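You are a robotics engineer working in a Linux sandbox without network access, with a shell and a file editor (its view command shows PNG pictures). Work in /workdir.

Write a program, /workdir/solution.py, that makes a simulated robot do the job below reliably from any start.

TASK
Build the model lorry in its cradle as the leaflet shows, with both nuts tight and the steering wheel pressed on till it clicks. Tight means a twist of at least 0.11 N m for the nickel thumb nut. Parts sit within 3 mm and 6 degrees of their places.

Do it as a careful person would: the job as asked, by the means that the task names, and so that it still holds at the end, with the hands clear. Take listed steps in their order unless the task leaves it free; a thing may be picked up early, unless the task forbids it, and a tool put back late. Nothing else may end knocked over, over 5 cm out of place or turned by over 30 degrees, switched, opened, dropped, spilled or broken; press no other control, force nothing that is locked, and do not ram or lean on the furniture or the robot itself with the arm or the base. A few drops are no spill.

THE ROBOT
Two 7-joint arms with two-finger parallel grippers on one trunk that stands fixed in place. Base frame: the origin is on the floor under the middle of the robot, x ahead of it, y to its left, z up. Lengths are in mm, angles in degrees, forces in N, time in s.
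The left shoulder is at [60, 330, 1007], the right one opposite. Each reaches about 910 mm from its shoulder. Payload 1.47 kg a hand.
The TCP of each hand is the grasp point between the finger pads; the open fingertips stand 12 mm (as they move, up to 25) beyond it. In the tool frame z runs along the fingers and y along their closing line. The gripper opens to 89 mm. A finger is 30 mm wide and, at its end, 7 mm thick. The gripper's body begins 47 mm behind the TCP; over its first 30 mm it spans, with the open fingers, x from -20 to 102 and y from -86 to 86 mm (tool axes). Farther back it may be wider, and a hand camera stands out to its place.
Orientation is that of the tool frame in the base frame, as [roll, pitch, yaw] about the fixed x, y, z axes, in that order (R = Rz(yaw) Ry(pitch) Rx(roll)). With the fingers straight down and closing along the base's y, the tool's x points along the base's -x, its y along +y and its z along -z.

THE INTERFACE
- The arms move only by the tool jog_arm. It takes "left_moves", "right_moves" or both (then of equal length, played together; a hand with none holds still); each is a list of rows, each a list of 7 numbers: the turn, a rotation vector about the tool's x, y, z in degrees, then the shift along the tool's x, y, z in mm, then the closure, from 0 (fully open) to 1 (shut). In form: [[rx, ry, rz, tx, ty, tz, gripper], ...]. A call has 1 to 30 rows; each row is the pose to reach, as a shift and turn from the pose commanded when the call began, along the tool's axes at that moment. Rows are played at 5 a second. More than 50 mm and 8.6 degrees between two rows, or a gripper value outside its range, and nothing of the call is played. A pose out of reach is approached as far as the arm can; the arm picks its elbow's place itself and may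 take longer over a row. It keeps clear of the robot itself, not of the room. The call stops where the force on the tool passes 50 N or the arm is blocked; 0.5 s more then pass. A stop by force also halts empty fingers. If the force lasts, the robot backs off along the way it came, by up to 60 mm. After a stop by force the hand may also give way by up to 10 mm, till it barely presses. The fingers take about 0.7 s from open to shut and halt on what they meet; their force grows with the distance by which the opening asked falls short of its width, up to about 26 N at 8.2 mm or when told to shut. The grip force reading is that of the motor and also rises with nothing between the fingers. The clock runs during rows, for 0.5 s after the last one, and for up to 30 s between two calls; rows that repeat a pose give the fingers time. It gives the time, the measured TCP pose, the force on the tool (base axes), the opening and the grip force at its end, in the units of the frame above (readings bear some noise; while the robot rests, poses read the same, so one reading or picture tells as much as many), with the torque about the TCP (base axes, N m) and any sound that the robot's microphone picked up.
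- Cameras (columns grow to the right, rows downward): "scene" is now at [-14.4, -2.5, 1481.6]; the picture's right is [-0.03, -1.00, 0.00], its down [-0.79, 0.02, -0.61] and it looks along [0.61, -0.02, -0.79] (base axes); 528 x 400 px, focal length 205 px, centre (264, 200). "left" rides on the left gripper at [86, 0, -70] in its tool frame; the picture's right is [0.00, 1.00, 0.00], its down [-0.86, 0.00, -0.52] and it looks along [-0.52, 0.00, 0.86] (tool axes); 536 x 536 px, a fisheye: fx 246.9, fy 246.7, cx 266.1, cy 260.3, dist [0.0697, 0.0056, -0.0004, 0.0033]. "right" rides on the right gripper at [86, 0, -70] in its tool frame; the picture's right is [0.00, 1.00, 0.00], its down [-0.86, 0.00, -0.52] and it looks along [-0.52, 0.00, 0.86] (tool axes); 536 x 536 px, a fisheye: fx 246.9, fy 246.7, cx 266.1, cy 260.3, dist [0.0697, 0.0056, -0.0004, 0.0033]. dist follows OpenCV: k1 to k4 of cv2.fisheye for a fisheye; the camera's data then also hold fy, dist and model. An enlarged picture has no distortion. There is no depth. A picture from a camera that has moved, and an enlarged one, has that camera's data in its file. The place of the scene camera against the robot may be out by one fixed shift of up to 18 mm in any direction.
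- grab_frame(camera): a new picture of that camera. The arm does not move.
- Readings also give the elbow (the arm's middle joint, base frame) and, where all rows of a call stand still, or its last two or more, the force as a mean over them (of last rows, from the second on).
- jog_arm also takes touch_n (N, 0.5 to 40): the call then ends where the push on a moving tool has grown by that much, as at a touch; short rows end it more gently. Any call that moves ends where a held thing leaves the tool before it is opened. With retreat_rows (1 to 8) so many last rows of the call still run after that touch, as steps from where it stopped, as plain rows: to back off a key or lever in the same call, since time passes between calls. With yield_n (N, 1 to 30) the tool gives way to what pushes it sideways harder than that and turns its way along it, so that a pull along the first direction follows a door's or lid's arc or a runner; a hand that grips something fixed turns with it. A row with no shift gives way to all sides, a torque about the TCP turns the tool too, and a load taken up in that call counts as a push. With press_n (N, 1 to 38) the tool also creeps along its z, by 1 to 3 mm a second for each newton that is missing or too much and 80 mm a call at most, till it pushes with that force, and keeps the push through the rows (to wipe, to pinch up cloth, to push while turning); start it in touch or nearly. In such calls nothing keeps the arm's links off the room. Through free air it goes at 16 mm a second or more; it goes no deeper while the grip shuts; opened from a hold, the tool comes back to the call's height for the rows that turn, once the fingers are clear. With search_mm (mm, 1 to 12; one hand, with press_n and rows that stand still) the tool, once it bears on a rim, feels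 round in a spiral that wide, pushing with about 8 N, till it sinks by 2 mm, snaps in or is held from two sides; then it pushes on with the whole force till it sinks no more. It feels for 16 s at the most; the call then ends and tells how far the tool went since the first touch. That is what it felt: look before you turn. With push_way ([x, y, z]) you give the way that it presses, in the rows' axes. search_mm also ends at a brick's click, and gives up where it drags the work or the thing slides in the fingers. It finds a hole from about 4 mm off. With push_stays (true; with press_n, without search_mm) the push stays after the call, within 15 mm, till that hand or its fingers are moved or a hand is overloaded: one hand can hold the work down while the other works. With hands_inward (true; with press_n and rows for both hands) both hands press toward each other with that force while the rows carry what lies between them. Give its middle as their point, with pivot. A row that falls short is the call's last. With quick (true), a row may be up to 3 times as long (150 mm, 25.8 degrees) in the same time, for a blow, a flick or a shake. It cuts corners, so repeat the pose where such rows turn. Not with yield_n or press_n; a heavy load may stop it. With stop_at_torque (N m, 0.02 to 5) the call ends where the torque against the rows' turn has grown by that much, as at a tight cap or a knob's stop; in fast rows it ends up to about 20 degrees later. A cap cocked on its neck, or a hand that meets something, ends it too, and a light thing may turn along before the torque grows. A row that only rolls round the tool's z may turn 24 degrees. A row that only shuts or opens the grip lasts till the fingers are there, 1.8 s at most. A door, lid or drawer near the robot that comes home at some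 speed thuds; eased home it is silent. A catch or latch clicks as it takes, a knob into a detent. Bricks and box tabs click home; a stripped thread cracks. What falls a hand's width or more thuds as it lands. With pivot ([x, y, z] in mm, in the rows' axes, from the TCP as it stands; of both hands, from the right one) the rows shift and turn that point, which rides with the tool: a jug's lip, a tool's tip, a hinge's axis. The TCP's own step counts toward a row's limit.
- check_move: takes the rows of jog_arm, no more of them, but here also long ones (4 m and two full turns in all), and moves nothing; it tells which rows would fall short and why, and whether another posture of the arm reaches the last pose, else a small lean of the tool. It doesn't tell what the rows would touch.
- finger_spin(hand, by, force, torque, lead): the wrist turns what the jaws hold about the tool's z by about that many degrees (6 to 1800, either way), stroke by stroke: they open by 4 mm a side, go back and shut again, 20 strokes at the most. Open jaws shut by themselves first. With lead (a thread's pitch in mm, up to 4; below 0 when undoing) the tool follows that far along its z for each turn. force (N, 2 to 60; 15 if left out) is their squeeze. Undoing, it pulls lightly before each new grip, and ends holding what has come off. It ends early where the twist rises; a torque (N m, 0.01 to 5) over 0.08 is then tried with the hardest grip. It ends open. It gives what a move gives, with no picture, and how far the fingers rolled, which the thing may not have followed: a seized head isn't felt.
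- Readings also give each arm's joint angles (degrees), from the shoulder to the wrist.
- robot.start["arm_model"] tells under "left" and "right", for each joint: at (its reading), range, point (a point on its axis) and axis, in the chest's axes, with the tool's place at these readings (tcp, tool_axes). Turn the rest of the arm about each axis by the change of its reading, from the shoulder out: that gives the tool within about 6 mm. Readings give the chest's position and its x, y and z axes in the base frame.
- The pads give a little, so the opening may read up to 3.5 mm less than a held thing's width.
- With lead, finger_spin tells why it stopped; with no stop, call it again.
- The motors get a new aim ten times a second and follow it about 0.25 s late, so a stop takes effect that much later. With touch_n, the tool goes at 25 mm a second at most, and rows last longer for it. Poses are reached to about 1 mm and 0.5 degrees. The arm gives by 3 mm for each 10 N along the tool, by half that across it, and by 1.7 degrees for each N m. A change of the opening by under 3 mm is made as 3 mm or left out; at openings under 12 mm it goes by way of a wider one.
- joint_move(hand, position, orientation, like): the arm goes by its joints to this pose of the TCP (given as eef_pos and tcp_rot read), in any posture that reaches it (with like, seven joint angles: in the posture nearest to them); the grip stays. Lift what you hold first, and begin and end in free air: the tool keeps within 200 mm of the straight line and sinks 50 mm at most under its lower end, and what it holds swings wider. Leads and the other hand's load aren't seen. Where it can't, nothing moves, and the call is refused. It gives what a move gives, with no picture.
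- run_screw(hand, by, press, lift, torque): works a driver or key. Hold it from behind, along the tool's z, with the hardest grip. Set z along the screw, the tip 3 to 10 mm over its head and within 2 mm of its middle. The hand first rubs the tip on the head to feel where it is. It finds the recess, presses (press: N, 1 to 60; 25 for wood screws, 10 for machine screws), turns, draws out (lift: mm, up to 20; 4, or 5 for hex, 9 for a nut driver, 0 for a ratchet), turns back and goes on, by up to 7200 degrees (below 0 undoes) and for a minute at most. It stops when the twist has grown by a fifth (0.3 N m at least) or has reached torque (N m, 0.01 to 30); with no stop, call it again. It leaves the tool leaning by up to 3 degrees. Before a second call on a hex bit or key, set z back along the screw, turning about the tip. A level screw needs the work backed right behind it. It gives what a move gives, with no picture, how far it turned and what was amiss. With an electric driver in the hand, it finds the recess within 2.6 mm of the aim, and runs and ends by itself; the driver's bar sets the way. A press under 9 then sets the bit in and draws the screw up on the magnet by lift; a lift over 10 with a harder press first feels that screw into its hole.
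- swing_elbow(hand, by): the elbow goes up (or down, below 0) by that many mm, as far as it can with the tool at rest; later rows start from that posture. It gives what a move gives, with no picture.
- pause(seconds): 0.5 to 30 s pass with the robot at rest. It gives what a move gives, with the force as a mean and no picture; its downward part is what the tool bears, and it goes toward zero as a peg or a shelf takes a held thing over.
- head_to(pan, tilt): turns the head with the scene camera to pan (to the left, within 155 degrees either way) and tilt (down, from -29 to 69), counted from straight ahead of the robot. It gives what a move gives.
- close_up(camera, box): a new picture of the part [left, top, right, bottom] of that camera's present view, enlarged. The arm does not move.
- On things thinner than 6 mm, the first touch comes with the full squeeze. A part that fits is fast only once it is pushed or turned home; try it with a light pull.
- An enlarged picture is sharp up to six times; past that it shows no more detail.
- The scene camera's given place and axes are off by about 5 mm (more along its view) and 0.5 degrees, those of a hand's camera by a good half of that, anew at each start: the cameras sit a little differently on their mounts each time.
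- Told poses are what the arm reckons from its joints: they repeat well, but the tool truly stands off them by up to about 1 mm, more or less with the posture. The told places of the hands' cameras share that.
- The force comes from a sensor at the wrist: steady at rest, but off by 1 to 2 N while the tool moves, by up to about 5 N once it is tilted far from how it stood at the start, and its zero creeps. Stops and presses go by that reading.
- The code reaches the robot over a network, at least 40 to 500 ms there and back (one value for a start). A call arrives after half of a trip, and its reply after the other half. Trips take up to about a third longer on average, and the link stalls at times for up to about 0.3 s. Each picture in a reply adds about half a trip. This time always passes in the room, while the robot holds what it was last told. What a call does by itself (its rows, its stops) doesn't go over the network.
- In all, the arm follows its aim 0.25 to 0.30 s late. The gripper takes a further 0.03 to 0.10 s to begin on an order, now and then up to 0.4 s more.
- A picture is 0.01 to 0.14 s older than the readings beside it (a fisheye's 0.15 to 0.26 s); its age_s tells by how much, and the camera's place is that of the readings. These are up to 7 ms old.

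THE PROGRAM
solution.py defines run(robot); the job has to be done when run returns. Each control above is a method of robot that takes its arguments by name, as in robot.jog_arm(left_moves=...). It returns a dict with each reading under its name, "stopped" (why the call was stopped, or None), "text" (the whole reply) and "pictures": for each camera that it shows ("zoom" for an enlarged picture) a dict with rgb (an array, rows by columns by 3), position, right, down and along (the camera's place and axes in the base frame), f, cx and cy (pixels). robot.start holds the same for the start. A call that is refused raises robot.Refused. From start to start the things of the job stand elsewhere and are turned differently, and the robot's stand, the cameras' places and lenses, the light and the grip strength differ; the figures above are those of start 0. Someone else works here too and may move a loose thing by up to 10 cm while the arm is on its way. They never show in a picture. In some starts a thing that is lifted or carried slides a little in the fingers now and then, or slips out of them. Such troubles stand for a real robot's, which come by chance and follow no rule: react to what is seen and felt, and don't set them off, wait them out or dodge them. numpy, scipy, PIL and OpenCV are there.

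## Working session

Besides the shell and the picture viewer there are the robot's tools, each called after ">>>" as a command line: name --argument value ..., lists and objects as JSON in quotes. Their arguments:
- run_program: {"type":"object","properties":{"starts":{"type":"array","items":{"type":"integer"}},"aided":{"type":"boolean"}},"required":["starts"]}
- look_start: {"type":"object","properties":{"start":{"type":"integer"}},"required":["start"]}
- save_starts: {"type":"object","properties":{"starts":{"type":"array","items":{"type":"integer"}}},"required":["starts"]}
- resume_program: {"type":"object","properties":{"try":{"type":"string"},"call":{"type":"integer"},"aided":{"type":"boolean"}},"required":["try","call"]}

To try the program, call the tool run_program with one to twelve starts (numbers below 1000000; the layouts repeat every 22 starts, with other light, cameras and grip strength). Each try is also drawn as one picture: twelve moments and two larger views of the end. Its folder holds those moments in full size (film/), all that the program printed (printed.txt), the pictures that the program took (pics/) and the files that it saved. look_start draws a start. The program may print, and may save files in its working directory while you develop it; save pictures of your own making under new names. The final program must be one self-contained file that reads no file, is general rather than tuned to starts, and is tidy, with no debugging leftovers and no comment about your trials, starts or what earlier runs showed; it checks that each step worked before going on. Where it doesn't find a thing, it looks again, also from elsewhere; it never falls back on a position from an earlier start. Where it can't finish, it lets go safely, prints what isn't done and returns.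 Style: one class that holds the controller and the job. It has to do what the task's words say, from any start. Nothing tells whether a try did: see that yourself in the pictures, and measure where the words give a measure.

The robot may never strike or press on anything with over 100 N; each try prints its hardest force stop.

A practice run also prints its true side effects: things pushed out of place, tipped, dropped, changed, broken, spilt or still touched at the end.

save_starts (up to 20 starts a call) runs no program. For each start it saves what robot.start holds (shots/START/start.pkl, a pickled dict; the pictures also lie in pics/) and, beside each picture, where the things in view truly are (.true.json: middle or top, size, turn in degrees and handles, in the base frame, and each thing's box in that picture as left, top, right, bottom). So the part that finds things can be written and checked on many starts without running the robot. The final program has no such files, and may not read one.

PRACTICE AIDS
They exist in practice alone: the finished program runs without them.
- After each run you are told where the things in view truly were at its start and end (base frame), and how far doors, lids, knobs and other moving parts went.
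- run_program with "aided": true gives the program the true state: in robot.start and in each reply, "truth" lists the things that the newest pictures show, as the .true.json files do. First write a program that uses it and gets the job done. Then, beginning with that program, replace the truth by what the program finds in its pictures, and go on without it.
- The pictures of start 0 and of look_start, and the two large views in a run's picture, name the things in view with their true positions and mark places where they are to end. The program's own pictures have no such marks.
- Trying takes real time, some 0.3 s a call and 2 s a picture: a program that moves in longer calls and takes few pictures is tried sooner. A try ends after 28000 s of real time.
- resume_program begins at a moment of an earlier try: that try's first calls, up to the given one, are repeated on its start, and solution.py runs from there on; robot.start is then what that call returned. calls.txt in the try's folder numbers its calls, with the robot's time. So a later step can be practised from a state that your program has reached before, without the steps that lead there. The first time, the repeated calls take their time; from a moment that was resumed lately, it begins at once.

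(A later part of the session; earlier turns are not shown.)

>>> run_program --starts '[6010,6003,6008,6011,6001,6025,6032,6047]' --aided true

```text
start 6010: the program ran to its end; ended at 1022 s after 586 calls; force stops 0; side effects: none; picture: runs/073_start6010/film.png
truly, at the start (base frame, mm): wheel set middle [339.0, -76.0, 759.0], turned 7.0 degrees; wheel set middle [261.0, -131.0, 759.0], turned -99.0 degrees; wheel set middle [265.0, -198.0, 759.0], turned -84.0 degrees; lorry chassis middle [278.0, -350.0, 767.0], turned -72.0 degrees; brass radiator middle [422.0, -24.0, 757.0], turned -73.0 degrees; teal bonnet middle [430.0, -181.0, 755.0], turned 175.0 degrees; red seat middle [553.0, -304.0, 753.0], turned -4.0 degrees; cream cab middle [446.0, -79.0, 769.0], turned 109.0 degrees; teal cab roof middle [523.0, -187.0, 747.0], turned 53.0 degrees; load bed middle [326.0, -585.0, 753.0], turned -105.0 degrees; side board middle [421.0, -578.0, 758.0], turned -90.0 degrees; side board middle [457.0, -578.0, 758.0], turned -90.0 degrees; end board middle [493.0, -578.0, 758.0], turned -90.0 degrees; end board middle [529.0, -577.0, 758.0], turned -90.0 degrees; steering wheel middle [280.0, -56.0, 744.0], turned -153.0 degrees; nickel thumb nut middle [435.0, -708.0, 745.0], turned -137.0 degrees
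truly, at the end (base frame, mm): wheel set middle [433.0, -381.0, 769.0], turned -91.0 degrees; wheel set middle [433.0, -287.0, 769.0], turned -90.0 degrees; wheel set middle [432.0, -424.0, 769.0], turned -91.0 degrees; lorry chassis middle [433.0, -355.0, 789.0], turned -90.0 degrees; brass radiator middle [434.0, -260.0, 802.0], turned -91.0 degrees; teal bonnet middle [434.0, -285.0, 800.0], turned 90.0 degrees; red seat middle [433.0, -336.0, 798.0], turned -90.0 degrees; cream cab middle [433.0, -324.0, 808.0], turned -90.0 degrees; teal cab roof middle [434.0, -323.0, 838.0], turned -90.0 degrees; load bed middle [433.0, -403.0, 798.0], turned 90.0 degrees; side board middle [407.0, -402.0, 809.0], turned -90.0 degrees; side board middle [459.0, -404.0, 809.0], turned -90.0 degrees; end board middle [432.0, -455.0, 809.0], turned 0.0 degrees; end board middle [433.0, -351.0, 809.0], turned 179.0 degrees; steering wheel middle [433.0, -317.0, 812.0], turned -4.0 degrees; nickel thumb nut middle [433.0, -377.0, 800.0], turned 59.0 degrees
The lorry is built.
TRUTH 16 things: all within 2.6 mm

start 6003: the program ran to its end; ended at 1515 s after 754 calls; force stops 0; side effects: ly steering is still touched; picture: runs/073_start6003/film.png
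truly, at the start (base frame, mm): wheel set middle [284.0, 177.0, 759.0], turned -52.0 degrees; wheel set middle [328.0, 116.0, 759.0], turned -42.0 degrees; wheel set middle [432.0, 327.0, 759.0], turned 1.0 degrees; lorry chassis middle [479.0, 45.0, 767.0], turned 134.0 degrees; brass radiator middle [484.0, 163.0, 757.0], turned -148.0 degrees; teal bonnet middle [433.0, 193.0, 755.0], turned 44.0 degrees; red seat middle [474.0, 227.0, 753.0], turned -50.0 degrees; cream cab middle [655.0, 163.0, 769.0], turned -83.0 degrees; teal cab roof middle [581.0, 252.0, 747.0], turned -131.0 degrees; load bed middle [665.0, -201.0, 753.0], turned -78.0 degrees; side board middle [730.0, -69.0, 758.0], turned -66.0 degrees; side board middle [763.0, -54.0, 758.0], turned -66.0 degrees; end board middle [796.0, -40.0, 758.0], turned -66.0 degrees; end board middle [829.0, -25.0, 758.0], turned -66.0 degrees; steering wheel middle [692.0, 112.0, 744.0], turned -104.0 degrees; nickel thumb nut middle [558.0, -113.0, 745.0], turned -155.0 degrees
truly, at the end (base frame, mm): wheel set middle [610.0, 71.0, 769.0], turned -45.0 degrees; wheel set middle [543.0, 138.0, 769.0], turned -45.0 degrees; wheel set middle [640.0, 41.0, 769.0], turned -45.0 degrees; lorry chassis middle [591.0, 89.0, 789.0], turned -45.0 degrees; brass radiator middle [524.0, 157.0, 802.0], turned -45.0 degrees; teal bonnet middle [542.0, 139.0, 800.0], turned -45.0 degrees; red seat middle [578.0, 103.0, 798.0], turned -45.0 degrees; cream cab middle [655.0, 163.0, 769.0], turned -83.0 degrees; teal cab roof middle [581.0, 252.0, 747.0], turned -131.0 degrees; load bed middle [625.0, 55.0, 798.0], turned -44.0 degrees; side board middle [643.0, 74.0, 809.0], turned -44.0 degrees; side board middle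 [607.0, 36.0, 809.0], turned -44.0 degrees; end board middle [588.0, 91.0, 809.0], turned -134.0 degrees; end board middle [662.0, 19.0, 809.0], turned -134.0 degrees; steering wheel middle [513.0, -5.0, 981.0], turned -47.0 degrees; nickel thumb nut middle [643.0, 37.0, 800.0], turned -46.0 degrees
Setback: the load bed slipped out of the fingers.
Setback: the fingers missed the nut.
Setback: the fingers met something beside the seat.
Setback: the bonnet slipped out of the fingers.
Setback: the radiator slipped out of the fingers.
Setback: the steering wheel slipped out of the fingers.
Setback: joint_move was refused (it found no way there; nothing moved).
Setback: joint_move was refused (it found no way there; nothing moved).
Setback: joint_move was refused (it found no way there; nothing moved).
Setback: joint_move was refused (it found no way there; nothing moved).
Setback: joint_move was refused (it found no way there; nothing moved).
Setback: joint_move was refused (it found no way there; nothing moved).
Setback: joint_move was refused (it found no way there; nothing moved).
EXC RuntimeError('stuck')

start 6008: the program ran to its end; ended at 912 s after 547 calls; force stops 0; side effects: none; picture: runs/073_start6008/film.png
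truly, at the start (base frame, mm): wheel set middle [294.0, -47.0, 759.0], turned 19.0 degrees; wheel set middle [381.0, 11.0, 759.0], turned 98.0 degrees; wheel set middle [542.0, -229.0, 759.0], turned -173.0 degrees; lorry chassis middle [292.0, -315.0, 767.0], turned -123.0 degrees; brass radiator middle [347.0, -138.0, 757.0], turned 110.0 degrees; teal bonnet middle [405.0, -148.0, 755.0], turned 70.0 degrees; red seat middle [720.0, -87.0, 753.0], turned -109.0 degrees; cream cab middle [523.0, -91.0, 769.0], turned -20.0 degrees; teal cab roof middle [453.0, -59.0, 747.0], turned 8.0 degrees; load bed middle [328.0, -656.0, 753.0], turned 19.0 degrees; side board middle [447.0, -569.0, 758.0], turned -93.0 degrees; side board middle [483.0, -571.0, 758.0], turned -93.0 degrees; end board middle [519.0, -572.0, 758.0], turned -93.0 degrees; end board middle [555.0, -574.0, 758.0], turned -93.0 degrees; steering wheel middle [362.0, -72.0, 744.0], turned 131.0 degrees; nickel thumb nut middle [299.0, -441.0, 745.0], turned 120.0 degrees
truly, at the end (base frame, mm): wheel set middle [433.0, -237.0, 769.0], turned -90.0 degrees; wheel set middle [433.0, -374.0, 769.0], turned 90.0 degrees; wheel set middle [433.0, -331.0, 769.0], turned -90.0 degrees; lorry chassis middle [433.0, -305.0, 789.0], turned -90.0 degrees; brass radiator middle [434.0, -210.0, 802.0], turned 90.0 degrees; teal bonnet middle [433.0, -235.0, 800.0], turned -90.0 degrees; red seat middle [434.0, -286.0, 798.0], turned -90.0 degrees; cream cab middle [434.0, -275.0, 808.0], turned 90.0 degrees; teal cab roof middle [434.0, -275.0, 838.0], turned -90.0 degrees; load bed middle [433.0, -353.0, 798.0], turned 90.0 degrees; side board middle [459.0, -353.0, 809.0], turned -90.0 degrees;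 side board middle [407.0, -353.0, 809.0], turned -90.0 degrees; end board middle [433.0, -405.0, 809.0], turned -180.0 degrees; end board middle [433.0, -301.0, 809.0], turned -180.0 degrees; steering wheel middle [434.0, -267.0, 812.0], turned 116.0 degrees; nickel thumb nut middle [433.0, -379.0, 800.0], turned -90.0 degrees
Setback: the wheel set is not where it was.
The lorry is built.
TRUTH 16 things: all within 2.6 mm

start 6011: the program ran to its end; ended at 879 s after 527 calls; force stops 0; side effects: none; picture: runs/073_start6011/film.png
truly, at the start (base frame, mm): wheel set middle [411.0, -92.0, 759.0], turned -84.0 degrees; wheel set middle [281.0, -92.0, 759.0], turned -97.0 degrees; wheel set middle [315.0, -186.0, 759.0], turned -67.0 degrees; lorry chassis middle [298.0, -337.0, 767.0], turned -90.0 degrees; brass radiator middle [237.0, -159.0, 757.0], turned 176.0 degrees; teal bonnet middle [558.0, -267.0, 755.0], turned -38.0 degrees; red seat middle [231.0, -348.0, 753.0], turned 135.0 degrees; cream cab middle [578.0, -78.0, 769.0], turned -141.0 degrees; teal cab roof middle [523.0, -192.0, 747.0], turned -92.0 degrees; load bed middle [324.0, -583.0, 753.0], turned -118.0 degrees; side board middle [426.0, -591.0, 758.0], turned -72.0 degrees; side board middle [461.0, -580.0, 758.0], turned -72.0 degrees; end board middle [495.0, -568.0, 758.0], turned -72.0 degrees; end board middle [529.0, -557.0, 758.0], turned -72.0 degrees; steering wheel middle [365.0, -33.0, 744.0], turned -117.0 degrees; nickel thumb nut middle [384.0, -717.0, 745.0], turned 180.0 degrees
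truly, at the end (base frame, mm): wheel set middle [433.0, -382.0, 769.0], turned -90.0 degrees; wheel set middle [433.0, -288.0, 769.0], turned -90.0 degrees; wheel set middle [432.0, -425.0, 769.0], turned -90.0 degrees; lorry chassis middle [432.0, -356.0, 789.0], turned -91.0 degrees; brass radiator middle [434.0, -261.0, 802.0], turned -91.0 degrees; teal bonnet middle [434.0, -286.0, 800.0], turned 89.0 degrees; red seat middle [433.0, -337.0, 798.0], turned -91.0 degrees; cream cab middle [433.0, -326.0, 808.0], turned -92.0 degrees; teal cab roof middle [433.0, -327.0, 838.0], turned -92.0 degrees; load bed middle [432.0, -404.0, 798.0], turned -91.0 degrees; side board middle [406.0, -403.0, 809.0], turned -91.0 degrees; side board middle [458.0, -405.0, 809.0], turned -91.0 degrees; end board middle [431.0, -456.0, 809.0], turned -1.0 degrees; end board middle [433.0, -352.0, 809.0], turned -1.0 degrees; steering wheel middle [433.0, -318.0, 812.0], turned -118.0 degrees; nickel thumb nut middle [432.0, -378.0, 800.0], turned -11.0 degrees
The lorry is built.
TRUTH 16 things: all within 2.6 mm

start 6001: the program ran to its end; ended at 1301 s after 623 calls; force stops 0; side effects: none; picture: runs/073_start6001/film.png
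truly, at the start (base frame, mm): wheel set middle [531.0, 126.0, 759.0], turned 31.0 degrees; wheel set middle [307.0, 15.0, 759.0], turned -149.0 degrees; wheel set middle [348.0, -96.0, 759.0], turned 46.0 degrees; lorry chassis middle [501.0, -163.0, 767.0], turned -77.0 degrees; brass radiator middle [539.0, 189.0, 757.0], turned 47.0 degrees; teal bonnet middle [531.0, 296.0, 755.0], turned -111.0 degrees; red seat middle [469.0, 168.0, 753.0], turned 29.0 degrees; cream cab middle [393.0, 46.0, 769.0], turned -21.0 degrees; teal cab roof middle [715.0, 5.0, 747.0], turned 174.0 degrees; load bed middle [766.0, -400.0, 753.0], turned -110.0 degrees; side board middle [774.0, -203.0, 758.0], turned -40.0 degrees; side board middle [797.0, -175.0, 758.0], turned -40.0 degrees; end board middle [820.0, -147.0, 758.0], turned -40.0 degrees; end board middle [843.0, -120.0, 758.0], turned -40.0 degrees; steering wheel middle [633.0, 105.0, 744.0], turned 72.0 degrees; nickel thumb nut middle [697.0, -325.0, 745.0], turned -148.0 degrees
truly, at the end (base frame, mm): wheel set middle [610.0, -70.0, 769.0], turned 135.0 degrees; wheel set middle [641.0, -100.0, 769.0], turned 135.0 degrees; wheel set middle [544.0, -3.0, 769.0], turned 135.0 degrees; lorry chassis middle [592.0, -51.0, 789.0], turned -45.0 degrees; brass radiator middle [525.0, 16.0, 802.0], turned 135.0 degrees; teal bonnet middle [543.0, -2.0, 800.0], turned 135.0 degrees; red seat middle [578.0, -38.0, 798.0], turned -45.0 degrees; cream cab middle [572.0, -30.0, 808.0], turned 135.0 degrees; teal cab roof middle [572.0, -30.0, 838.0], turned -45.0 degrees; load bed middle [626.0, -85.0, 798.0], turned 136.0 degrees; side board middle [644.0, -66.0, 809.0], turned -44.0 degrees; side board middle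 [608.0, -103.0, 809.0], turned -44.0 degrees; end board middle [663.0, -121.0, 809.0], turned 46.0 degrees; end board middle [589.0, -48.0, 809.0], turned -134.0 degrees; steering wheel middle [565.0, -24.0, 812.0], turned 147.0 degrees; nickel thumb nut middle [645.0, -103.0, 800.0], turned -178.0 degrees
Setback: the fingers missed the roof.
The lorry is built.
TRUTH 16 things: all within 2.6 mm

start 6025: the program ran to its end; ended at 1221 s after 624 calls; force stops 0; side effects: none; picture: runs/073_start6025/film.png
truly, at the start (base frame, mm): wheel set middle [284.0, 177.0, 759.0], turned -52.0 degrees; wheel set middle [328.0, 116.0, 759.0], turned -42.0 degrees; wheel set middle [432.0, 327.0, 759.0], turned 1.0 degrees; lorry chassis middle [479.0, 45.0, 767.0], turned 134.0 degrees; brass radiator middle [484.0, 163.0, 757.0], turned -148.0 degrees; teal bonnet middle [433.0, 193.0, 755.0], turned 44.0 degrees; red seat middle [474.0, 227.0, 753.0], turned -50.0 degrees; cream cab middle [655.0, 163.0, 769.0], turned -83.0 degrees; teal cab roof middle [581.0, 252.0, 747.0], turned -131.0 degrees; load bed middle [665.0, -201.0, 753.0], turned -78.0 degrees; side board middle [730.0, -69.0, 758.0], turned -66.0 degrees; side board middle [763.0, -54.0, 758.0], turned -66.0 degrees; end board middle [796.0, -40.0, 758.0], turned -66.0 degrees; end board middle [829.0, -25.0, 758.0], turned -66.0 degrees; steering wheel middle [692.0, 112.0, 744.0], turned -104.0 degrees; nickel thumb nut middle [558.0, -113.0, 745.0], turned -155.0 degrees
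truly, at the end (base frame, mm): wheel set middle [611.0, 71.0, 769.0], turned -45.0 degrees; wheel set middle [545.0, 138.0, 769.0], turned -45.0 degrees; wheel set middle [641.0, 41.0, 769.0], turned -45.0 degrees; lorry chassis middle [593.0, 90.0, 789.0], turned -46.0 degrees; brass radiator middle [527.0, 158.0, 802.0], turned 134.0 degrees; teal bonnet middle [544.0, 140.0, 800.0], turned -46.0 degrees; red seat middle [579.0, 104.0, 798.0], turned -46.0 degrees; cream cab middle [571.0, 111.0, 808.0], turned 134.0 degrees; teal cab roof middle [572.0, 111.0, 838.0], turned -46.0 degrees; load bed middle [626.0, 56.0, 798.0], turned 135.0 degrees; side board middle [645.0, 74.0, 809.0], turned -45.0 degrees; side board middle [608.0, 37.0, 809.0], turned -44.0 degrees; end board middle [589.0, 92.0, 809.0], turned -135.0 degrees; end board middle [663.0, 19.0, 809.0], turned -135.0 degrees; steering wheel middle [566.0, 117.0, 812.0], turned -45.0 degrees; nickel thumb nut middle [644.0, 37.0, 800.0], turned -109.0 degrees
Setback: the nut slipped out of the fingers.
Setback: the bonnet slipped out of the fingers.
The lorry is built.
TRUTH 16 things: all within 2.6 mm

start 6032: the program ran to its end; ended at 1152 s after 609 calls; force stops 0; side effects: none; picture: runs/073_start6032/film.png
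truly, at the start (base frame, mm): wheel set middle [339.0, -76.0, 759.0], turned 7.0 degrees; wheel set middle [261.0, -131.0, 759.0], turned -99.0 degrees; wheel set middle [265.0, -198.0, 759.0], turned -84.0 degrees; lorry chassis middle [278.0, -350.0, 767.0], turned -72.0 degrees; brass radiator middle [422.0, -24.0, 757.0], turned -73.0 degrees; teal bonnet middle [430.0, -181.0, 755.0], turned 175.0 degrees; red seat middle [553.0, -304.0, 753.0], turned -4.0 degrees; cream cab middle [446.0, -79.0, 769.0], turned 109.0 degrees; teal cab roof middle [523.0, -187.0, 747.0], turned 53.0 degrees; load bed middle [326.0, -585.0, 753.0], turned -105.0 degrees; side board middle [421.0, -578.0, 758.0], turned -90.0 degrees; side board middle [457.0, -578.0, 758.0], turned -90.0 degrees; end board middle [493.0, -578.0, 758.0], turned -90.0 degrees; end board middle [529.0, -577.0, 758.0], turned -90.0 degrees; steering wheel middle [280.0, -56.0, 744.0], turned -153.0 degrees; nickel thumb nut middle [435.0, -708.0, 745.0], turned -137.0 degrees
truly, at the end (base frame, mm): wheel set middle [432.0, -380.0, 769.0], turned -90.0 degrees; wheel set middle [433.0, -286.0, 769.0], turned -90.0 degrees; wheel set middle [432.0, -423.0, 769.0], turned -91.0 degrees; lorry chassis middle [433.0, -354.0, 789.0], turned -90.0 degrees; brass radiator middle [434.0, -259.0, 802.0], turned -90.0 degrees; teal bonnet middle [434.0, -284.0, 800.0], turned 90.0 degrees; red seat middle [433.0, -335.0, 798.0], turned -91.0 degrees; cream cab middle [434.0, -325.0, 808.0], turned -91.0 degrees; teal cab roof middle [434.0, -325.0, 838.0], turned 89.0 degrees; load bed middle [433.0, -402.0, 798.0], turned 90.0 degrees; side board middle [406.0, -401.0, 809.0], turned -90.0 degrees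; side board middle [459.0, -401.0, 809.0], turned -90.0 degrees; end board middle [433.0, -350.0, 809.0], turned 0.0 degrees; end board middle [433.0, -454.0, 809.0], turned -180.0 degrees; steering wheel middle [433.0, -316.0, 812.0], turned -4.0 degrees; nickel thumb nut middle [433.0, -376.0, 800.0], turned 56.0 degrees
The lorry is built.
TRUTH 16 things: all within 2.6 mm

start 6047: the program ran to its end; ended at 1200 s after 642 calls; force stops 0; side effects: none; picture: runs/073_start6047/film.png
truly, at the start (base frame, mm): wheel set middle [284.0, 177.0, 759.0], turned -52.0 degrees; wheel set middle [328.0, 116.0, 759.0], turned -42.0 degrees; wheel set middle [432.0, 327.0, 759.0], turned 1.0 degrees; lorry chassis middle [479.0, 45.0, 767.0], turned 134.0 degrees; brass radiator middle [484.0, 163.0, 757.0], turned -148.0 degrees; teal bonnet middle [433.0, 193.0, 755.0], turned 44.0 degrees; red seat middle [474.0, 227.0, 753.0], turned -50.0 degrees; cream cab middle [655.0, 163.0, 769.0], turned -83.0 degrees; teal cab roof middle [581.0, 252.0, 747.0], turned -131.0 degrees; load bed middle [665.0, -201.0, 753.0], turned -78.0 degrees; side board middle [730.0, -69.0, 758.0], turned -66.0 degrees; side board middle [763.0, -54.0, 758.0], turned -66.0 degrees; end board middle [796.0, -40.0, 758.0], turned -66.0 degrees; end board middle [829.0, -25.0, 758.0], turned -66.0 degrees; steering wheel middle [692.0, 112.0, 744.0], turned -104.0 degrees; nickel thumb nut middle [558.0, -113.0, 745.0], turned -155.0 degrees
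truly, at the end (base frame, mm): wheel set middle [610.0, 71.0, 769.0], turned -45.0 degrees; wheel set middle [544.0, 138.0, 769.0], turned -45.0 degrees; wheel set middle [640.0, 41.0, 769.0], turned -45.0 degrees; lorry chassis middle [592.0, 90.0, 789.0], turned -46.0 degrees; brass radiator middle [525.0, 158.0, 802.0], turned 135.0 degrees; teal bonnet middle [542.0, 140.0, 800.0], turned -45.0 degrees; red seat middle [578.0, 104.0, 798.0], turned -45.0 degrees; cream cab middle [570.0, 112.0, 808.0], turned 135.0 degrees; teal cab roof middle [570.0, 111.0, 838.0], turned -45.0 degrees; load bed middle [625.0, 56.0, 798.0], turned 135.0 degrees; side board middle [644.0, 74.0, 809.0], turned -45.0 degrees; side board middle [607.0, 37.0, 809.0], turned -45.0 degrees; end board middle [588.0, 92.0, 809.0], turned -135.0 degrees; end board middle [662.0, 19.0, 809.0], turned -135.0 degrees; steering wheel middle [565.0, 117.0, 812.0], turned 135.0 degrees; nickel thumb nut middle [643.0, 37.0, 800.0], turned 130.0 degrees
Setback: the load bed slipped out of the fingers.
The lorry is built.
TRUTH 16 things: all within 2.6 mm
```

```bash
cd /workdir; cat dev/ev.py | head -40; ls runs/073_start6003; tail -40 runs/073_start6003/calls.txt | cut -c1-260; tail -60 runs/073_start6003/printed.txt | cut -c1-220
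```

```text
import sys,glob,re
# events of a run in short
run=min(glob.glob('/workdir/runs/%s*'%sys.argv[1]),key=len); lo=int(sys.argv[2]) if len(sys.argv)>2 else 0; hi=int(sys.argv[3]) if len(sys.argv)>3 else 1e9
n=0; last=None; rep=0
for l in open(run+'/log.txt'):
    m=re.match(r'(\d+) \d+/\d+ ',l)
    if m:
        n=int(m[1])
        if lo<=n<=hi and 'out of reach' in l: print(n,'REACH',l.split('arm can')[1][4:90])
        if lo<=n<=hi and 'joint' in l[:25]: print(n,'joint_move')
        continue
    l=re.sub(r'\s+',' ',l.replace('array','').replace("'",'')).strip().replace('[ ','[').replace(' ]',']').replace(' ,',',').replace('. ',' ').replace('.,',',').replace('.]',']').replace('([','[').replace('])',']')
    if not lo<=n<=hi or l.startswith(('lorry','error','hover','step','side (','truth in','hand ','floor')) or (l.startswith('apparent') and 'SLID' not in l): continue
    if l.startswith('plan'):
        if last: rep+=1
        last=(n,l); continue
    if last: print(last[0],last[1][:150],'(+%d)'%rep if rep else ''); last=None; rep=0
    if l.startswith('placed'): l=re.sub(r'\[[^\]]*\] \[[^\]]*\] (?=\S+ \S+$)','',l)
    if l.startswith(('grasp','down')): l=l[:l.index(']')+1] if l.startswith('grasp') else ' '.join(l.split()[:2])
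    print(n,l[:170])
calls.txt
dbg
film
film.png
log.txt
pics
printed.txt
solution.py
state_000.pkl
state_070.pkl
state_086.pkl
state_090.pkl
state_105.pkl
state_109.pkl
state_127.pkl
state_131.pkl
state_150.pkl
state_157.pkl
state_173.pkl
state_191.pkl
state_207.pkl
state_212.pkl
state_229.pkl
state_234.pkl
state_275.pkl
state_286.pkl
state_311.pkl
state_328.pkl
state_333.pkl
state_374.pkl
state_397.pkl
state_417.pkl
state_433.pkl
state_441.pkl
state_458.pkl
state_465.pkl
state_480.pkl
state_487.pkl
state_497.pkl
state_527.pkl
state_542.pkl
state_547.pkl
state_562.pkl
state_577.pkl
state_593.pkl
state_597.pkl
state_609.pkl
state_624.pkl
state_639.pkl
state_656.pkl
state_680.pkl
state_695.pkl
state_710.pkl
state_725.pkl
state_746.pkl
survey.pkl
708 1427.8 s jog_arm
709 1429.5 s jog_arm
710 1430.7 s jog_arm
711 1431.8 s jog_arm
712 1437.2 s jog_arm
713 1437.5 s close_up
714 1438.8 s jog_arm
715 1444.2 s jog_arm
716 1444.4 s close_up
717 1445.7 s jog_arm
718 1450.4 s jog_arm
719 1450.7 s close_up
720 1451.9 s jog_arm
721 1456.7 s jog_arm
722 1457.0 s close_up
723 1463.7 s jog_arm
724 1468.0 s jog_arm
725 1468.2 s close_up
726 1478.0 s jog_arm
727 1482.4 s jog_arm
728 1482.6 s close_up
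729 1484.9 s jog_arm
730 1486.9 s jog_arm
731 1488.2 s jog_arm
732 1489.7 s jog_arm
733 1491.3 s jog_arm
734 1492.4 s jog_arm
735 1499.2 s jog_arm
736 1502.0 s jog_arm
737 1503.4 s jog_arm
738 1504.4 s jog_arm
739 1505.5 s jog_arm
740 1506.6 s jog_arm
741 1507.8 s jog_arm
742 1508.8 s jog_arm
743 1510.0 s jog_arm
744 1511.3 s jog_arm
745 1512.2 s jog_arm
746 1513.5 s jog_arm
747 1514.5 s jog_arm
Setback: the load bed slipped out of the fingers.
Setback: the fingers missed the nut.
Setback: the fingers met something beside the seat.
Setback: the bonnet slipped out of the fingers.
Setback: the radiator slipped out of the fingers.
Setback: the steering wheel slipped out of the fingers.
Setback: joint_move was refused (it found no way there; nothing moved).
Setback: joint_move was refused (it found no way there; nothing moved).
Setback: joint_move was refused (it found no way there; nothing moved).
Setback: joint_move was refused (it found no way there; nothing moved).
Setback: joint_move was refused (it found no way there; nothing moved).
Setback: joint_move was refused (it found no way there; nothing moved).
Setback: joint_move was refused (it found no way there; nothing moved).
EXC RuntimeError('stuck')
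```

```bash
cd /workdir; wc -l src/*.py; cat src/5_class.py
```

```text
   385 src/1_geo.py
   207 src/2_parts.py
   416 src/3_see.py
   191 src/4_plan.py
   281 src/5_class.py
   240 src/6_survey.py
   729 src/7_job.py
  2449 total


def view_of(picture, usual_tone=None):
    T = flat(*picture["position"])
    T[:3, :3] = Rotation.from_matrix(np.array([picture[name] for name in ("right", "down", "along")]).T).as_matrix()
    return SimpleNamespace(rgb=picture["rgb"], pose=T, fx=picture["f"], fy=picture.get("fy", picture["f"]),
                           cx=picture["cx"], cy=picture["cy"], dist=picture.get("dist"), screens=[], mask=None,
                           tone=tone_of(picture["rgb"], usual_tone))


# ---------------------------------------------------------------- the controller and the job

SURE, SEEN = 0.58, 0.47  # the least scores of a close fit: to need no further look, and to count at all
CERTAIN, LIKELY = 0.5, 0.34  # the same for a thing that may lie any way up
SLIDES = ((0.03, [(0, 0, 7, 0, 0, 0)], 0.25),  # how much better a slide must fit, how far it is sought, and its play
          (0.12, [(9, 0, 9, 0, 14, 0), (3, 0, 3, 0, 6, 0)], 2))
FIRM_TWIST, TEST_TWIST = 0.24, 0.15  # N m: the most that a nut is turned with, and what it must then resist


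class Setback(Exception):
    """Something did not go as it should; the text says what."""


TROUBLES = (Setback, ValueError, IndexError, cv2.error)  # the last three come of pictures that nothing can be fitted to


class LorryBuilder:
    """Drives the two arms, keeps a list of the kit's things and works through the leaflet."""

    def __init__(self, robot):
        self.robot = robot
        self.readings = dict(robot.start)
        self.arm = robot.start["arm_model"]
        self.shoulder = {hand: np.add(robot.start["chest position"], self.arm[hand]["point"][0]) for hand in HANDS}
        self.lens = {hand: view_of(robot.start["pictures"][hand]) for hand in HANDS}
        self.offset = {hand: np.zeros(3) for hand in HANDS}  # from the told TCP to the one that the camera's data give
        self.mount = {hand: CAMERA_MOUNT for hand in HANDS}  # where the camera's data have it on the hand
        self.mount_error = {hand: np.eye(4) for hand in HANDS}  # from there to where it really is
        self.opening = {hand: FULL_OPENING for hand in HANDS}
        self.busy_hand = None  # the one hand that is over the work; the other one is parked
        self.held = None
        self.cradle = None
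        self.things = []
        self.others = np.zeros((0, 3))  # points round whatever else stands on the table
        self.free_top = np.zeros((0, 3))
        self.last_seen = None  # where a thing went missing
        self.likely_poses = []  # where it may have come to rest
        self.failed_holds = []
        self.weak_finds = []
        self.searches = 0
        self.vain_searches = 0  # in a row

    # ------------------------------------------------------------ talking to the robot

    def call(self, name, **arguments):
        try:
            reply = getattr(self.robot, name)(**arguments)
        except self.robot.Refused as refusal:
            raise Setback("%s was refused (%s)" % (name, refusal))
        self.readings.update({"heard": "", **reply})
        return reply

    def tool(self, hand):
        T = flat(*self.readings[hand + "_eef_pos"] + self.offset[hand])
        T[:3, :3] = Rotation.from_euler("xyz", self.readings[hand + "_tcp_rot"], degrees=True).as_matrix()
        return T

    def width(self, hand):
        return self.readings[hand + "_gripper_width"]

    def joints(self, hand):
        return self.readings[hand + "_joint angles"]

    def take_posture(self, hand, angles):
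        """Go by the joints to where the robot's model of its arm has the tool at these angles."""
        arm = self.arm[hand]
        T = flat(*self.readings["chest position"])
        for angle, at, point, axis in zip(angles, arm["at"], np.array(arm["point"]), np.array(arm["axis"])):
            T = T @ pose(point, (angle - at) * axis) @ flat(*-point)
        turn = Rotation.from_matrix(T[:3, :3] @ np.transpose(arm["tool_axes"]))
        self.call("joint_move", hand=hand, position=moved(T, arm["tcp"]).tolist(),
                  orientation=turn.as_euler("xyz", degrees=True).tolist(), like=[float(angle) for angle in angles])
        self.mind_grip(hand)

    def play(self, hand, poses, opening=None, **options):
        """Go through the poses, in the arm's steps of 1 mm and half a degree; tells whether it got to the last."""
        if opening is not None:
            self.opening[hand] = opening
        closure = float(np.clip(1 - self.opening[hand] / FULL_OPENING, 0, 1))
        for first in range(0, len(poses), 30):
            now = self.tool(hand)
            steps = [(np.round(2 * turn_of(T @ inverse(now))) / 2, np.round(T[:3, 3] - now[:3, 3]))
                     for T in poses[first:first + 30]]
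            rows = [[*np.ravel(step @ now[:3, :3]).tolist(), closure] for step in steps]
            reply = self.call("jog_arm", **{hand + "_moves": rows}, **options)
            self.mind_grip(hand)
            if reply["stopped"] or any("out of reach" in key for key in reply):
                return False
        return True

    def mind_grip(self, hand):
        """If the held thing has left its place in the fingers, open them so that they take nothing along."""
        if self.held is None:
            return
        if self.width(hand) > max(self.held.width - 4, 0.5) and "left the tool" not in (self.readings["stopped"] or ""):
            return
        thing, self.held = self.held, None
        thing.pose = self.tool(hand) @ inverse(thing.grip)
        self.set_jaws(hand, opening_for(thing.width + 2))
        self.forget(thing)
        raise Setback("the %s slipped out of the fingers" % thing.kind.name)

    def follow(self, hand, stations, opening=None, step=45.0, **options):
        """Go from station to station in straight lines."""
        stations = [self.tool(hand), *stations]
        poses = [T for start, end in zip(stations, stations[1:]) for T in between(start, end, step)]
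        return self.play(hand, poses + poses[-1:], opening, **options)

    def set_jaws(self, hand, opening):
        self.play(hand, [self.tool(hand)] * 2, opening)

    def picture(self, hand, point=None, size=None):
        """A picture by the hand's camera: all of it, or `size` mm across round a point."""
        if point is None:
            picture = self.call("grab_frame", camera=hand)["pictures"][hand]
        else:
            lens = SimpleNamespace(**{**vars(self.lens[hand]), "pose": self.tool(hand) @ CAMERA_MOUNT})
            half = np.arctan2(size / 2, np.linalg.norm(point - lens.pose[:3, 3])) * lens.fx
            middle = np.clip(project(lens, [point])[0], half + 45, np.array(lens.rgb.shape[1::-1]) - half - 45)
            corners = [int(round(value)) for value in (*(middle - half), *(middle + half))]
            picture = self.call("close_up", camera=hand, box=corners)["pictures"]["zoom"]
        view = view_of(picture, self.lens[hand].tone)
        self.lens[hand].tone = view.tone
        view.tool = view.pose @ inverse(self.mount[hand])
        self.offset[hand] = view.tool[:3, 3] - self.readings[hand + "_eef_pos"]
        view.pose = view.pose @ self.mount_error[hand]
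        view.screens = [(hand_screen(self.width(hand)), view.tool)]
        return view

    # ------------------------------------------------------------ moving about

    @property
    def level(self):
        return self.cradle.pose[2, 3]

    def bearing(self, hand, point):
        return heading(point - self.shoulder[hand])

    def things_but(self, *without):
        return [thing for thing in self.things if not any(thing is other for other in without)]

    def cloud(self, *without):
        """Points on all known things but these."""
        return np.vstack([moved(thing.pose, thing.kind.shape.cloud) for thing in self.things_but(*without)])

    def surroundings(self, thing):
        """Points on all that stands on the table but this thing."""
        return np.vstack([self.cloud(thing), self.others])

    def within_reach(self, hand, tool):
        """The pose, drawn towards or pushed away from the shoulder as far as the arm needs."""
        outward = direction(self.bearing(hand, tool[:3, 3]))
        while stretch_of(self.shoulder[hand], tool) > 642 and (tool[:3, 3] - self.shoulder[hand]) @ outward > 300:
            tool = flat(*-3 * outward) @ tool
        while (tool[:3, 3] - 247 * tool[:3, 2] - self.shoulder[hand]) @ outward < 212:
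            tool = flat(*3 * outward) @ tool
        return tool

    def sweep(self, hand, start, end):
        """Poses from start to end that keep the wrist away from the end of its roll, and bent while it turns."""
        first, last = angles_of(start), angles_of(end)
        roll = self.bearing(hand, start[:3, 3]) - SENSE[hand] * self.joints(hand)[6]
        first[0] = roll + wrap(first[0] - roll)
        last[0] = self.bearing(hand, end[:3, 3]) + wrap(last[0] - self.bearing(hand, end[:3, 3]))
        count = int(max(gap_between(start, end)[0] / 42, np.linalg.norm(last - first) / 7.5)) + 2
        yaws, leans, sides = np.linspace(first, last, count).T
        most = np.maximum(*(abs(lean) - 2 * abs(yaws - yaw) for yaw, lean, _ in (first, last))).clip(25)
        return list(map(tool_pose, np.linspace(start[:3, 3], end[:3, 3], count), yaws, leans.clip(-most, most), sides))

    def bulk(self, hand, opening):
        """The boxes of the hand and of what it holds."""
        if self.held is None:
            return hand_boxes(*sorted((self.width(hand), opening)))
        corners = moved(inverse(self.held.grip), self.held.kind.shape.corners)
        (x0, y0, z0), (x1, y1, z1) = corners.min(0), corners.max(0)
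        return np.vstack([hand_boxes(self.width(hand), self.width(hand)), (x0, x1, 0, max(-y0, y1), z0, z1)])

    def away(self, hand, tool):
        """The way to get clear of tall things: up, and for a hand that is far out, back."""
        outward = (tool[:3, 3] - self.shoulder[hand]) * (1, 1, 0)
        far = np.clip((np.linalg.norm(outward) - 350) / 200, 0, 1)
        return (1 - 0.6 * far) * UP - far * outward / np.linalg.norm(outward)

    def raised_clear(self, hand, tool, opening=None):
        """The pose, raised and drawn back till the hand and its load are clear of all things."""
        boxes = self.bulk(hand, self.opening[hand] if opening is None else opening)
        cloud = self.cloud(self.held)
        for _ in range(100):
            reached = self.within_reach(hand, tool)
            if clearance(reached, boxes, cloud) < 13 or lowest_of(reached, boxes) < self.level + 5:
                tool = flat(z=4) @ tool
            elif clearance(reached, boxes, self.others) < 8:
                tool = flat(*6 * self.away(hand, tool)) @ tool
            else:
                break
        return reached

    def travel(self, hand, goal, opening=None):
        """Bring the hand to a pose, starting again from a plain posture if a joint runs out of way."""
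        if self.busy_hand not in (None, hand):
            self.park(self.busy_hand)
        self.busy_hand = hand
        if self.flipped(hand):
            self.unwind(hand)
        arrived = self.cross(hand, goal, opening)
        if not self.readings["stopped"] and (not arrived or self.flipped(hand) or abs(self.joints(hand)[0]) > 160):
            self.unwind(hand)
            arrived = self.cross(hand, goal, opening)
        if not arrived:
            raise Setback("the %s arm was stopped on its way" % hand)

    def raised_over(self, hand, way, boxes):
        """The poses of a way, raised over the things. With a load, they rise only as they near what is high."""
        cloud = thinned(self.cloud(self.held), np.full(3, 1e4))
        needs, numbers = np.full(len(way), min(way[0][2, 3], way[-1][2, 3])), np.arange(len(way))
        ramps = (0 if self.held is None else 20) * (abs(numbers - numbers[:, None]) - 1).clip(0)
        while True:
            heights = (needs - ramps).max(axis=1)
            raised = [self.within_reach(hand, flat(z=max(height - T[2, 3], 0)) @ T) for height, T in zip(heights, way)]
            low = [clearance(T, boxes, cloud) < 12 or lowest_of(T, boxes) < self.level + 12 for T in raised]
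            if not any(low):
                return raised
            needs[low] = heights[low] + 6

    def cross(self, hand, goal, opening=None):
        """Go up, over the things and round whatever is tall, and down to the goal; tells whether it got there."""
        boxes = self.bulk(hand, self.opening[hand] if opening is None else opening)
        way = self.sweep(hand, self.tool(hand), goal)
        raised = self.raised_over(hand, way, boxes)
        pulls, aways = np.zeros(len(raised)), [self.away(hand, T) for T in raised]
        for i in range(1, len(raised) - 1):
            while clearance(flat(*pulls[i] * aways[i]) @ raised[i], boxes, self.others) < 15 and pulls[i] < 250:
                pulls[i] += 10
        pulls[1:-1] = np.maximum(pulls[1:-1], np.maximum(pulls[2:], pulls[:-2]) - 15)
        stations = [self.within_reach(hand, flat(*pull * away) @ T) for pull, away, T in zip(pulls, aways, raised)]
        straight_up = [flat(z=min(raised[0][2, 3] - way[0][2, 3], 45)) @ way[0]]
        stations += [flat(z=min(raised[-1][2, 3] - goal[2, 3], 45)) @ goal, goal]
        pace = 15 if self.held is not None and self.held.kind is WHEEL_SET else 45  # dropped at speed, it rolls far
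        return self.follow(hand, straight_up, step=pace) and self.follow(hand, stations, opening, pace)

    def park(self, hand):
        bearing = 20 if hand == "left" else -60
        place = self.shoulder[hand] + 300 * direction(bearing)
        self.travel(hand, tool_pose((*place[:2], self.level + 360), bearing))
        self.busy_hand = None

    def winding(self, hand):
        """How far the shoulder joint is from facing the hand."""
        return self.joints(hand)[0] - SENSE[hand] * self.bearing(hand, self.tool(hand)[:3, 3])

    def flipped(self, hand):
        """Whether the wrist has gone over backwards, where it has little way."""
        return abs(self.joints(hand)[4]) > 90 and self.joints(hand)[5] < -30

    def unwind(self, hand):
        """Get clear of the table and take a plain posture, with the upper arm upright and all else facing the hand."""
        facing = np.clip(SENSE[hand] * self.bearing(hand, self.tool(hand)[:3, 3]), -60, 45)
        bearing, own_side = SENSE[hand] * facing, -SENSE[hand] * LEFT
        home = tool_pose((*(self.shoulder[hand] + 455 * direction(bearing))[:2], self.level + 330), bearing)
        for escape in (self.away(hand, self.tool(hand)), own_side + UP, AHEAD + UP / 2, own_side + AHEAD, UP, UP):
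            if self.flipped(hand):
                tool = flat(z=40) @ self.tool(hand)
                self.follow(hand, [tool, self.within_reach(hand, flat(z=max(self.level + 260 - tool[2, 3], 0)) @ tool)])
                for twist, roll in (self.joints(hand)[4::2], (0, 0)):
                    self.take_posture(hand, (facing, -38, 0, 145, twist, 0, roll))
            if self.cross(hand, self.raised_clear(hand, home)) and not self.flipped(hand):
                self.call("swing_elbow", hand=hand, by=400)
                LOG('unwinding', np.round(self.joints(hand)))
                return self.take_posture(hand, (facing, -5, 0, 106, 0, 79, 0))
            self.follow(hand, [flat(*25 * escape) @ self.tool(hand)], touch_n=4)
        raise Setback("the %s arm is stuck" % hand)
```

```bash
cd /workdir; python3 dev/ev.py 073_start6003 690 760 | cut -c1-200; grep -n "joint_move\|Refus\|refus" runs/073_start6003/log.txt | tail -12 | cut -c1-300; tail -45 runs/073_start6003/log.txt | cut -c1-330
```

```text
691 locate steering wheel 0.68 [683.18 198.09 740.72] 180.0
691 sits [-24.45 -140.9 -60.45] [9.26 179.76 -0] aside 143.0 rise -60.5
694 placed radiator [0.68 0.68 0.67 0.62]
694 sits [-0.08 0.11 0.02] [0.42 -0.54 0.33] aside 0.4 rise 0.2
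694 sits [-0.08 0.11 0.02] [0.42 -0.54 0.33] aside 0.4 rise 0.2
694 plan steering wheel (left, c11.6 w8, tip, [-8, 0, 4], [-126.01, -0, -0], [-111.12, -21.81, 43.89], goal 2 room 5.6) (+125)
697 refit steering wheel [0.33 0.22 0.11] [0.39 -0.05 0] 0.0
697 plan steering wheel (left, c11.3 w8, tip, [-8, 0, 4], [-126, -0, -0], [-111.12, -21.81, 43.89], goal 2 room 5.4) 
703 grasp [0.11 0.37 -0.14]
712 search steering wheel []
721 locate steering wheel 0.88 [475.33 47.94 740.72] 180.0
721 sits [14.36 112.27 -59.68] [157.13 87.8 -0] aside 113.2 rise -59.7
724 placed radiator [0.7 0.7 0.68 0.63]
724 sits [-0.07 0.16 0.07] [0.32 -0.49 0.45] aside 0.4 rise 0.2
724 sits [-0.07 0.16 0.07] [0.32 -0.49 0.45] aside 0.4 rise 0.2
724 plan steering wheel (left, c14.5 w8, tip, [6.01, -0, -9.12], [-1.76, 70, 0], [-135, -20, 0], goal 3 room 20.0) (+119)
727 refit steering wheel [0.67 0.67 0.67] [1.45 -0.7 0.05] 0.01
727 plan steering wheel (left, c14.5 w8, tip, [6.01, -0, -9.12], [-1.75, 70, 0], [-135, -20, 0], goal 3 room 20.0) 
733 grasp [-0.12 0.6 0.05]
736 REACH row 3 (row 3: joint 6 at its end (1 is at the shoulder); short by 31.0 mm and 1.0 degr
736 737 joint_move REFUSED it found no way there; nothing moved
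736 SETBACK joint_move was refused (it found no way there; nothing moved)
738 REACH row 1 (row 1: joint 6 at its end (1 is at the shoulder); short by 19.0 mm and 0.0 degr
739 REACH row 1 (row 1: joint 6 at its end (1 is at the shoulder); short by 29.0 mm and 0.0 degr
739 740 joint_move REFUSED it found no way there; nothing moved
739 SETBACK joint_move was refused (it found no way there; nothing moved)
741 REACH row 1 (row 1: joint 6 at its end (1 is at the shoulder); short by 19.0 mm and 0.0 degr
742 REACH row 1 (row 1: joint 6 at its end (1 is at the shoulder); short by 30.0 mm and 0.0 degr
742 743 joint_move REFUSED it found no way there; nothing moved
742 SETBACK joint_move was refused (it found no way there; nothing moved)
744 REACH row 1 (row 1: joint 6 at its end (1 is at the shoulder); short by 18.0 mm and 1.0 degr
745 REACH row 1 (row 1: joint 6 at its end (1 is at the shoulder); short by 30.0 mm and 0.0 degr
745 746 joint_move REFUSED it found no way there; nothing moved
745 SETBACK joint_move was refused (it found no way there; nothing moved)
747 REACH row 1 (row 1: joint 6 at its end (1 is at the shoulder); short by 34.0 mm and 0.0 degr
747 748 joint_move REFUSED it found no way there; nothing moved
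747 SETBACK joint_move was refused (it found no way there; nothing moved)
749 REACH row 1 (row 1: joint 6 at its end (1 is at the shoulder); short by 18.0 mm and 1.0 degr
750 REACH row 1 (row 1: joint 6 at its end (1 is at the shoulder); short by 29.0 mm and 1.0 degr
750 751 joint_move REFUSED it found no way there; nothing moved
750 SETBACK joint_move was refused (it found no way there; nothing moved)
752 REACH row 1 (row 1: joint 6 at its end (1 is at the shoulder); short by 20.0 mm and 0.0 degr
753 REACH row 1 (row 1: joint 6 at its end (1 is at the shoulder); short by 30.0 mm and 0.0 degr
753 754 joint_move REFUSED it found no way there; nothing moved
753 SETBACK joint_move was refused (it found no way there; nothing moved)
753 Traceback (most recent call last):
753 File "job.py", line 1256, in call
753 reply = getattr(self.robot, name)(**arguments)
753 File "/workdir/dev/harness.py", line 17, in f
753 try: r=getattr(s.r,name)(**k)
753 ~~~~~~~~~~~~~~~~~^^^^^
753 return self._answer()
753 ~~~~~~~~~~~~^^
753 raise Refused(got["refused"]
753 Refused: it found no way there; nothing moved
753 
753 During handling of the above exception, another exception occurred:
753 
753 Traceback (most recent call last):
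753 File "job.py", line 2404, in attempt
753 action(*arguments)
753 ~~~~~~^^^^^^^^^^^^
753 File "job.py", line 2355, in advance
753 return self.put_aside(self.busy_hand)
753 ~~~~~~~~~~~~~~^^^^^^^^^^^^^^^^
753 File "job.py", line 2156, in put_aside
753 self.set_down(hand, self.within_reach(hand, tool) @ inverse(thing.grip), 18 + thing.kind.size / 4)
753 ~~~~~~~~~~~~~^^^^^^^^^^^^^^^^^^^^^^^^^^^^^^^^^^^^^^^^^^^^^^^^^^^^^^^^^^^^^^^^^^^^^^^^^^^^^^^^^^^^^
753 File "job.py", line 2138, in set_down
753 self.travel(hand, flat(z=height) @ place @ thing.grip)
753 ~~~~~~~~~~~^^^^^^^^^^^^^^^^^^^^^^^^^^^^^^^^^^^^^^^^^^^
753 File "job.py", line 1413, in travel
753 self.unwind(hand)
753 ~~~~~~~~~~~^^^^^^
753 File "job.py", line 1474, in unwind
753 self.take_posture(hand, (facing, -38, 0, 145, twist, 0, roll))
753 ~~~~~~~~~~~~~~~~~^^^^^^^^^^^^^^^^^^^^^^^^^^^^^^^^^^^^^^^^^^^^^
753 File "job.py", line 1280, in take_posture
753 self.call("joint_move", hand=hand, position=moved(T, arm["tcp"].tolist(),
753 ~~~~~~~~~^^^^^^^^^^^^^^^^^^^^^^^^^^^^^^^^^^^^^^^^^^^^^^^^^^^^^^^^^^^^^^^^^
753 orientation=turn.as_euler("xyz", degrees=True).tolist(), like=[float(angle) for angle in angles]
753 ^^^^^^^^^^^^^^^^^^^^^^^^^^^^^^^^^^^^^^^^^^^^^^^^^^^^^^^^^^^^^^^^^^^^^^^^^^^^^^^^^^^^^^^^^^^^^^^^^
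753 File "job.py", line 1258, in call
753 raise Setback("%s was refused (%s)" % (name, refusal))
753 job.Setback: joint_move was refused (it found no way there; nothing moved)
753 
753 During handling of the above exception, another exception occurred:
753 
753 Traceback (most recent call last):
753 File "job.py", line 1256, in call
753 reply = getattr(self.robot, name)(**arguments)
753 File "/workdir/dev/harness.py", line 17, in f
753 try: r=getattr(s.r,name)(**k)
753 ~~~~~~~~~~~~~~~~~^^^^^
753 return self._answer()
753 ~~~~~~~~~~~~^^
753 raise Refused(got["refused"]
753 Refused: it found no way there; nothing moved
753 
753 During handling of the above exception, another exception occurred:
753 
753 Traceback (most recent call last):
753 File "job.py", line 2391, in recover
753 self.put_aside(hand)
753 ~~~~~~~~~~~~~~^^^^^^
753 File "job.py", line 2156, in put_aside
753 self.set_down(hand, self.within_reach(hand, tool) @ inverse(thing.grip), 18 + thing.kind.size / 4)
753 ~~~~~~~~~~~~~^^^^^^^^^^^^^^^^^^^^^^^^^^^^^^^^^^^^^^^^^^^^^^^^^^^^^^^^^^^^^^^^^^^^^^^^^^^^^^^^^^^^^
753 File "job.py", line 2138, in set_down
753 self.travel(hand, flat(z=height) @ place @ thing.grip)
753 ~~~~~~~~~~~^^^^^^^^^^^^^^^^^^^^^^^^^^^^^^^^^^^^^^^^^^^
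753 File "job.py", line 1413, in travel
753 self.unwind(hand)
753 ~~~~~~~~~~~^^^^^^
753 File "job.py", line 1474, in unwind
753 self.take_posture(hand, (facing, -38, 0, 145, twist, 0, roll))
753 ~~~~~~~~~~~~~~~~~^^^^^^^^^^^^^^^^^^^^^^^^^^^^^^^^^^^^^^^^^^^^^
753 File "job.py", line 1280, in take_posture
753 self.call("joint_move", hand=hand, position=moved(T, arm["tcp"].tolist(),
753 ~~~~~~~~~^^^^^^^^^^^^^^^^^^^^^^^^^^^^^^^^^^^^^^^^^^^^^^^^^^^^^^^^^^^^^^^^^
753 orientation=turn.as_euler("xyz", degrees=True).tolist(), like=[float(angle) for angle in angles]
753 ^^^^^^^^^^^^^^^^^^^^^^^^^^^^^^^^^^^^^^^^^^^^^^^^^^^^^^^^^^^^^^^^^^^^^^^^^^^^^^^^^^^^^^^^^^^^^^^^^
753 File "job.py", line 1258, in call
753 raise Setback("%s was refused (%s)" % (name, refusal))
753 job.Setback: joint_move was refused (it found no way there; nothing moved)
753 
753 During handling of the above exception, another exception occurred:
753 
753 Traceback (most recent call last):
753 File "/workdir/dev/harness.py", line 115, in main
753 try: then(J,b,types.SimpleNamespace(**extra)) if then else b.run()
753 ~~~~~^^
753 File "job.py", line 2439, in run
753 self.build()
753 ~~~~~~~~~~^^
753 File "job.py", line 2426, in build
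753 self.persist(self.advance, lambda: not any(map(self.undone, LEAFLET[:number]), 8 * len(step.seats) + 16)
753 ~~~~~~~~~~~~^^^^^^^^^^^^^^^^^^^^^^^^^^^^^^^^^^^^^^^^^^^^^^^^^^^^^^^^^^^^^^^^^^^^^^^^^^^^^^^^^^^^^^^^^^^^^
753 File "job.py", line 2416, in persist
753 self.attempt(action)
753 ~~~~~~~~~~~~^^^^^^^^
753 File "job.py", line 2408, in attempt
753 self.recover()
753 ~~~~~~~~~~~~^^
753 File "job.py", line 2395, in recover
753 LOG(SETBACK, trouble)
753 ~~~^^^^^^^^^^^^^^^^^^^^
753 File "/workdir/dev/harness.py", line 108, in LOG
753 if row[0]>7: raise RuntimeError(stuck)
753 ^^^^^^^^^^^^^^^^^^^^^^^^^^^
753 RuntimeError: stuck
753 
1347:754 joint_move REFUSED it found no way there; nothing moved
1348:SETBACK joint_move was refused (it found no way there; nothing moved)
1360:Refused: it found no way there; nothing moved
1384:    self.call("joint_move", hand=hand, position=moved(T, arm["tcp"]).tolist(),
1389:    raise Setback("%s was refused (%s)" % (name, refusal))
1390:job.Setback: joint_move was refused (it found no way there; nothing moved)
1405:Refused: it found no way there; nothing moved
1426:    self.call("joint_move", hand=hand, position=moved(T, arm["tcp"]).tolist(),
1431:    raise Setback("%s was refused (%s)" % (name, refusal))
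1432:job.Setback: joint_move was refused (it found no way there; nothing moved)
    ~~~~~~~~~~~~~^^^^^^^^^^^^^^^^^^^^^^^^^^^^^^^^^^^^^^^^^^^^^^^^^^^^^^^^^^^^^^^^^^^^^^^^^^^^^^^^^^^^^
  File "job.py", line 2138, in set_down
    self.travel(hand, flat(z=height) @ place @ thing.grip)
    ~~~~~~~~~~~^^^^^^^^^^^^^^^^^^^^^^^^^^^^^^^^^^^^^^^^^^^
  File "job.py", line 1413, in travel
    self.unwind(hand)
    ~~~~~~~~~~~^^^^^^
  File "job.py", line 1474, in unwind
    self.take_posture(hand, (facing, -38, 0, 145, twist, 0, roll))
    ~~~~~~~~~~~~~~~~~^^^^^^^^^^^^^^^^^^^^^^^^^^^^^^^^^^^^^^^^^^^^^
  File "job.py", line 1280, in take_posture
    self.call("joint_move", hand=hand, position=moved(T, arm["tcp"]).tolist(),
    ~~~~~~~~~^^^^^^^^^^^^^^^^^^^^^^^^^^^^^^^^^^^^^^^^^^^^^^^^^^^^^^^^^^^^^^^^^
              orientation=turn.as_euler("xyz", degrees=True).tolist(), like=[float(angle) for angle in angles])
              ^^^^^^^^^^^^^^^^^^^^^^^^^^^^^^^^^^^^^^^^^^^^^^^^^^^^^^^^^^^^^^^^^^^^^^^^^^^^^^^^^^^^^^^^^^^^^^^^^
  File "job.py", line 1258, in call
    raise Setback("%s was refused (%s)" % (name, refusal))
job.Setback: joint_move was refused (it found no way there; nothing moved)

During handling of the above exception, another exception occurred:

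Traceback (most recent call last):
  File "/workdir/dev/harness.py", line 115, in main
    try: then(J,b,types.SimpleNamespace(**extra)) if then else b.run()
                                                               ~~~~~^^
  File "job.py", line 2439, in run
    self.build()
    ~~~~~~~~~~^^
  File "job.py", line 2426, in build
    self.persist(self.advance, lambda: not any(map(self.undone, LEAFLET[:number])), 8 * len(step.seats) + 16)
    ~~~~~~~~~~~~^^^^^^^^^^^^^^^^^^^^^^^^^^^^^^^^^^^^^^^^^^^^^^^^^^^^^^^^^^^^^^^^^^^^^^^^^^^^^^^^^^^^^^^^^^^^^
  File "job.py", line 2416, in persist
    self.attempt(action)
    ~~~~~~~~~~~~^^^^^^^^
  File "job.py", line 2408, in attempt
    self.recover()
    ~~~~~~~~~~~~^^
  File "job.py", line 2395, in recover
    LOG('SETBACK', trouble)
    ~~~^^^^^^^^^^^^^^^^^^^^
  File "/workdir/dev/harness.py", line 108, in LOG
    if row[0]>7: raise RuntimeError('stuck')
                 ^^^^^^^^^^^^^^^^^^^^^^^^^^^
RuntimeError: stuck
```

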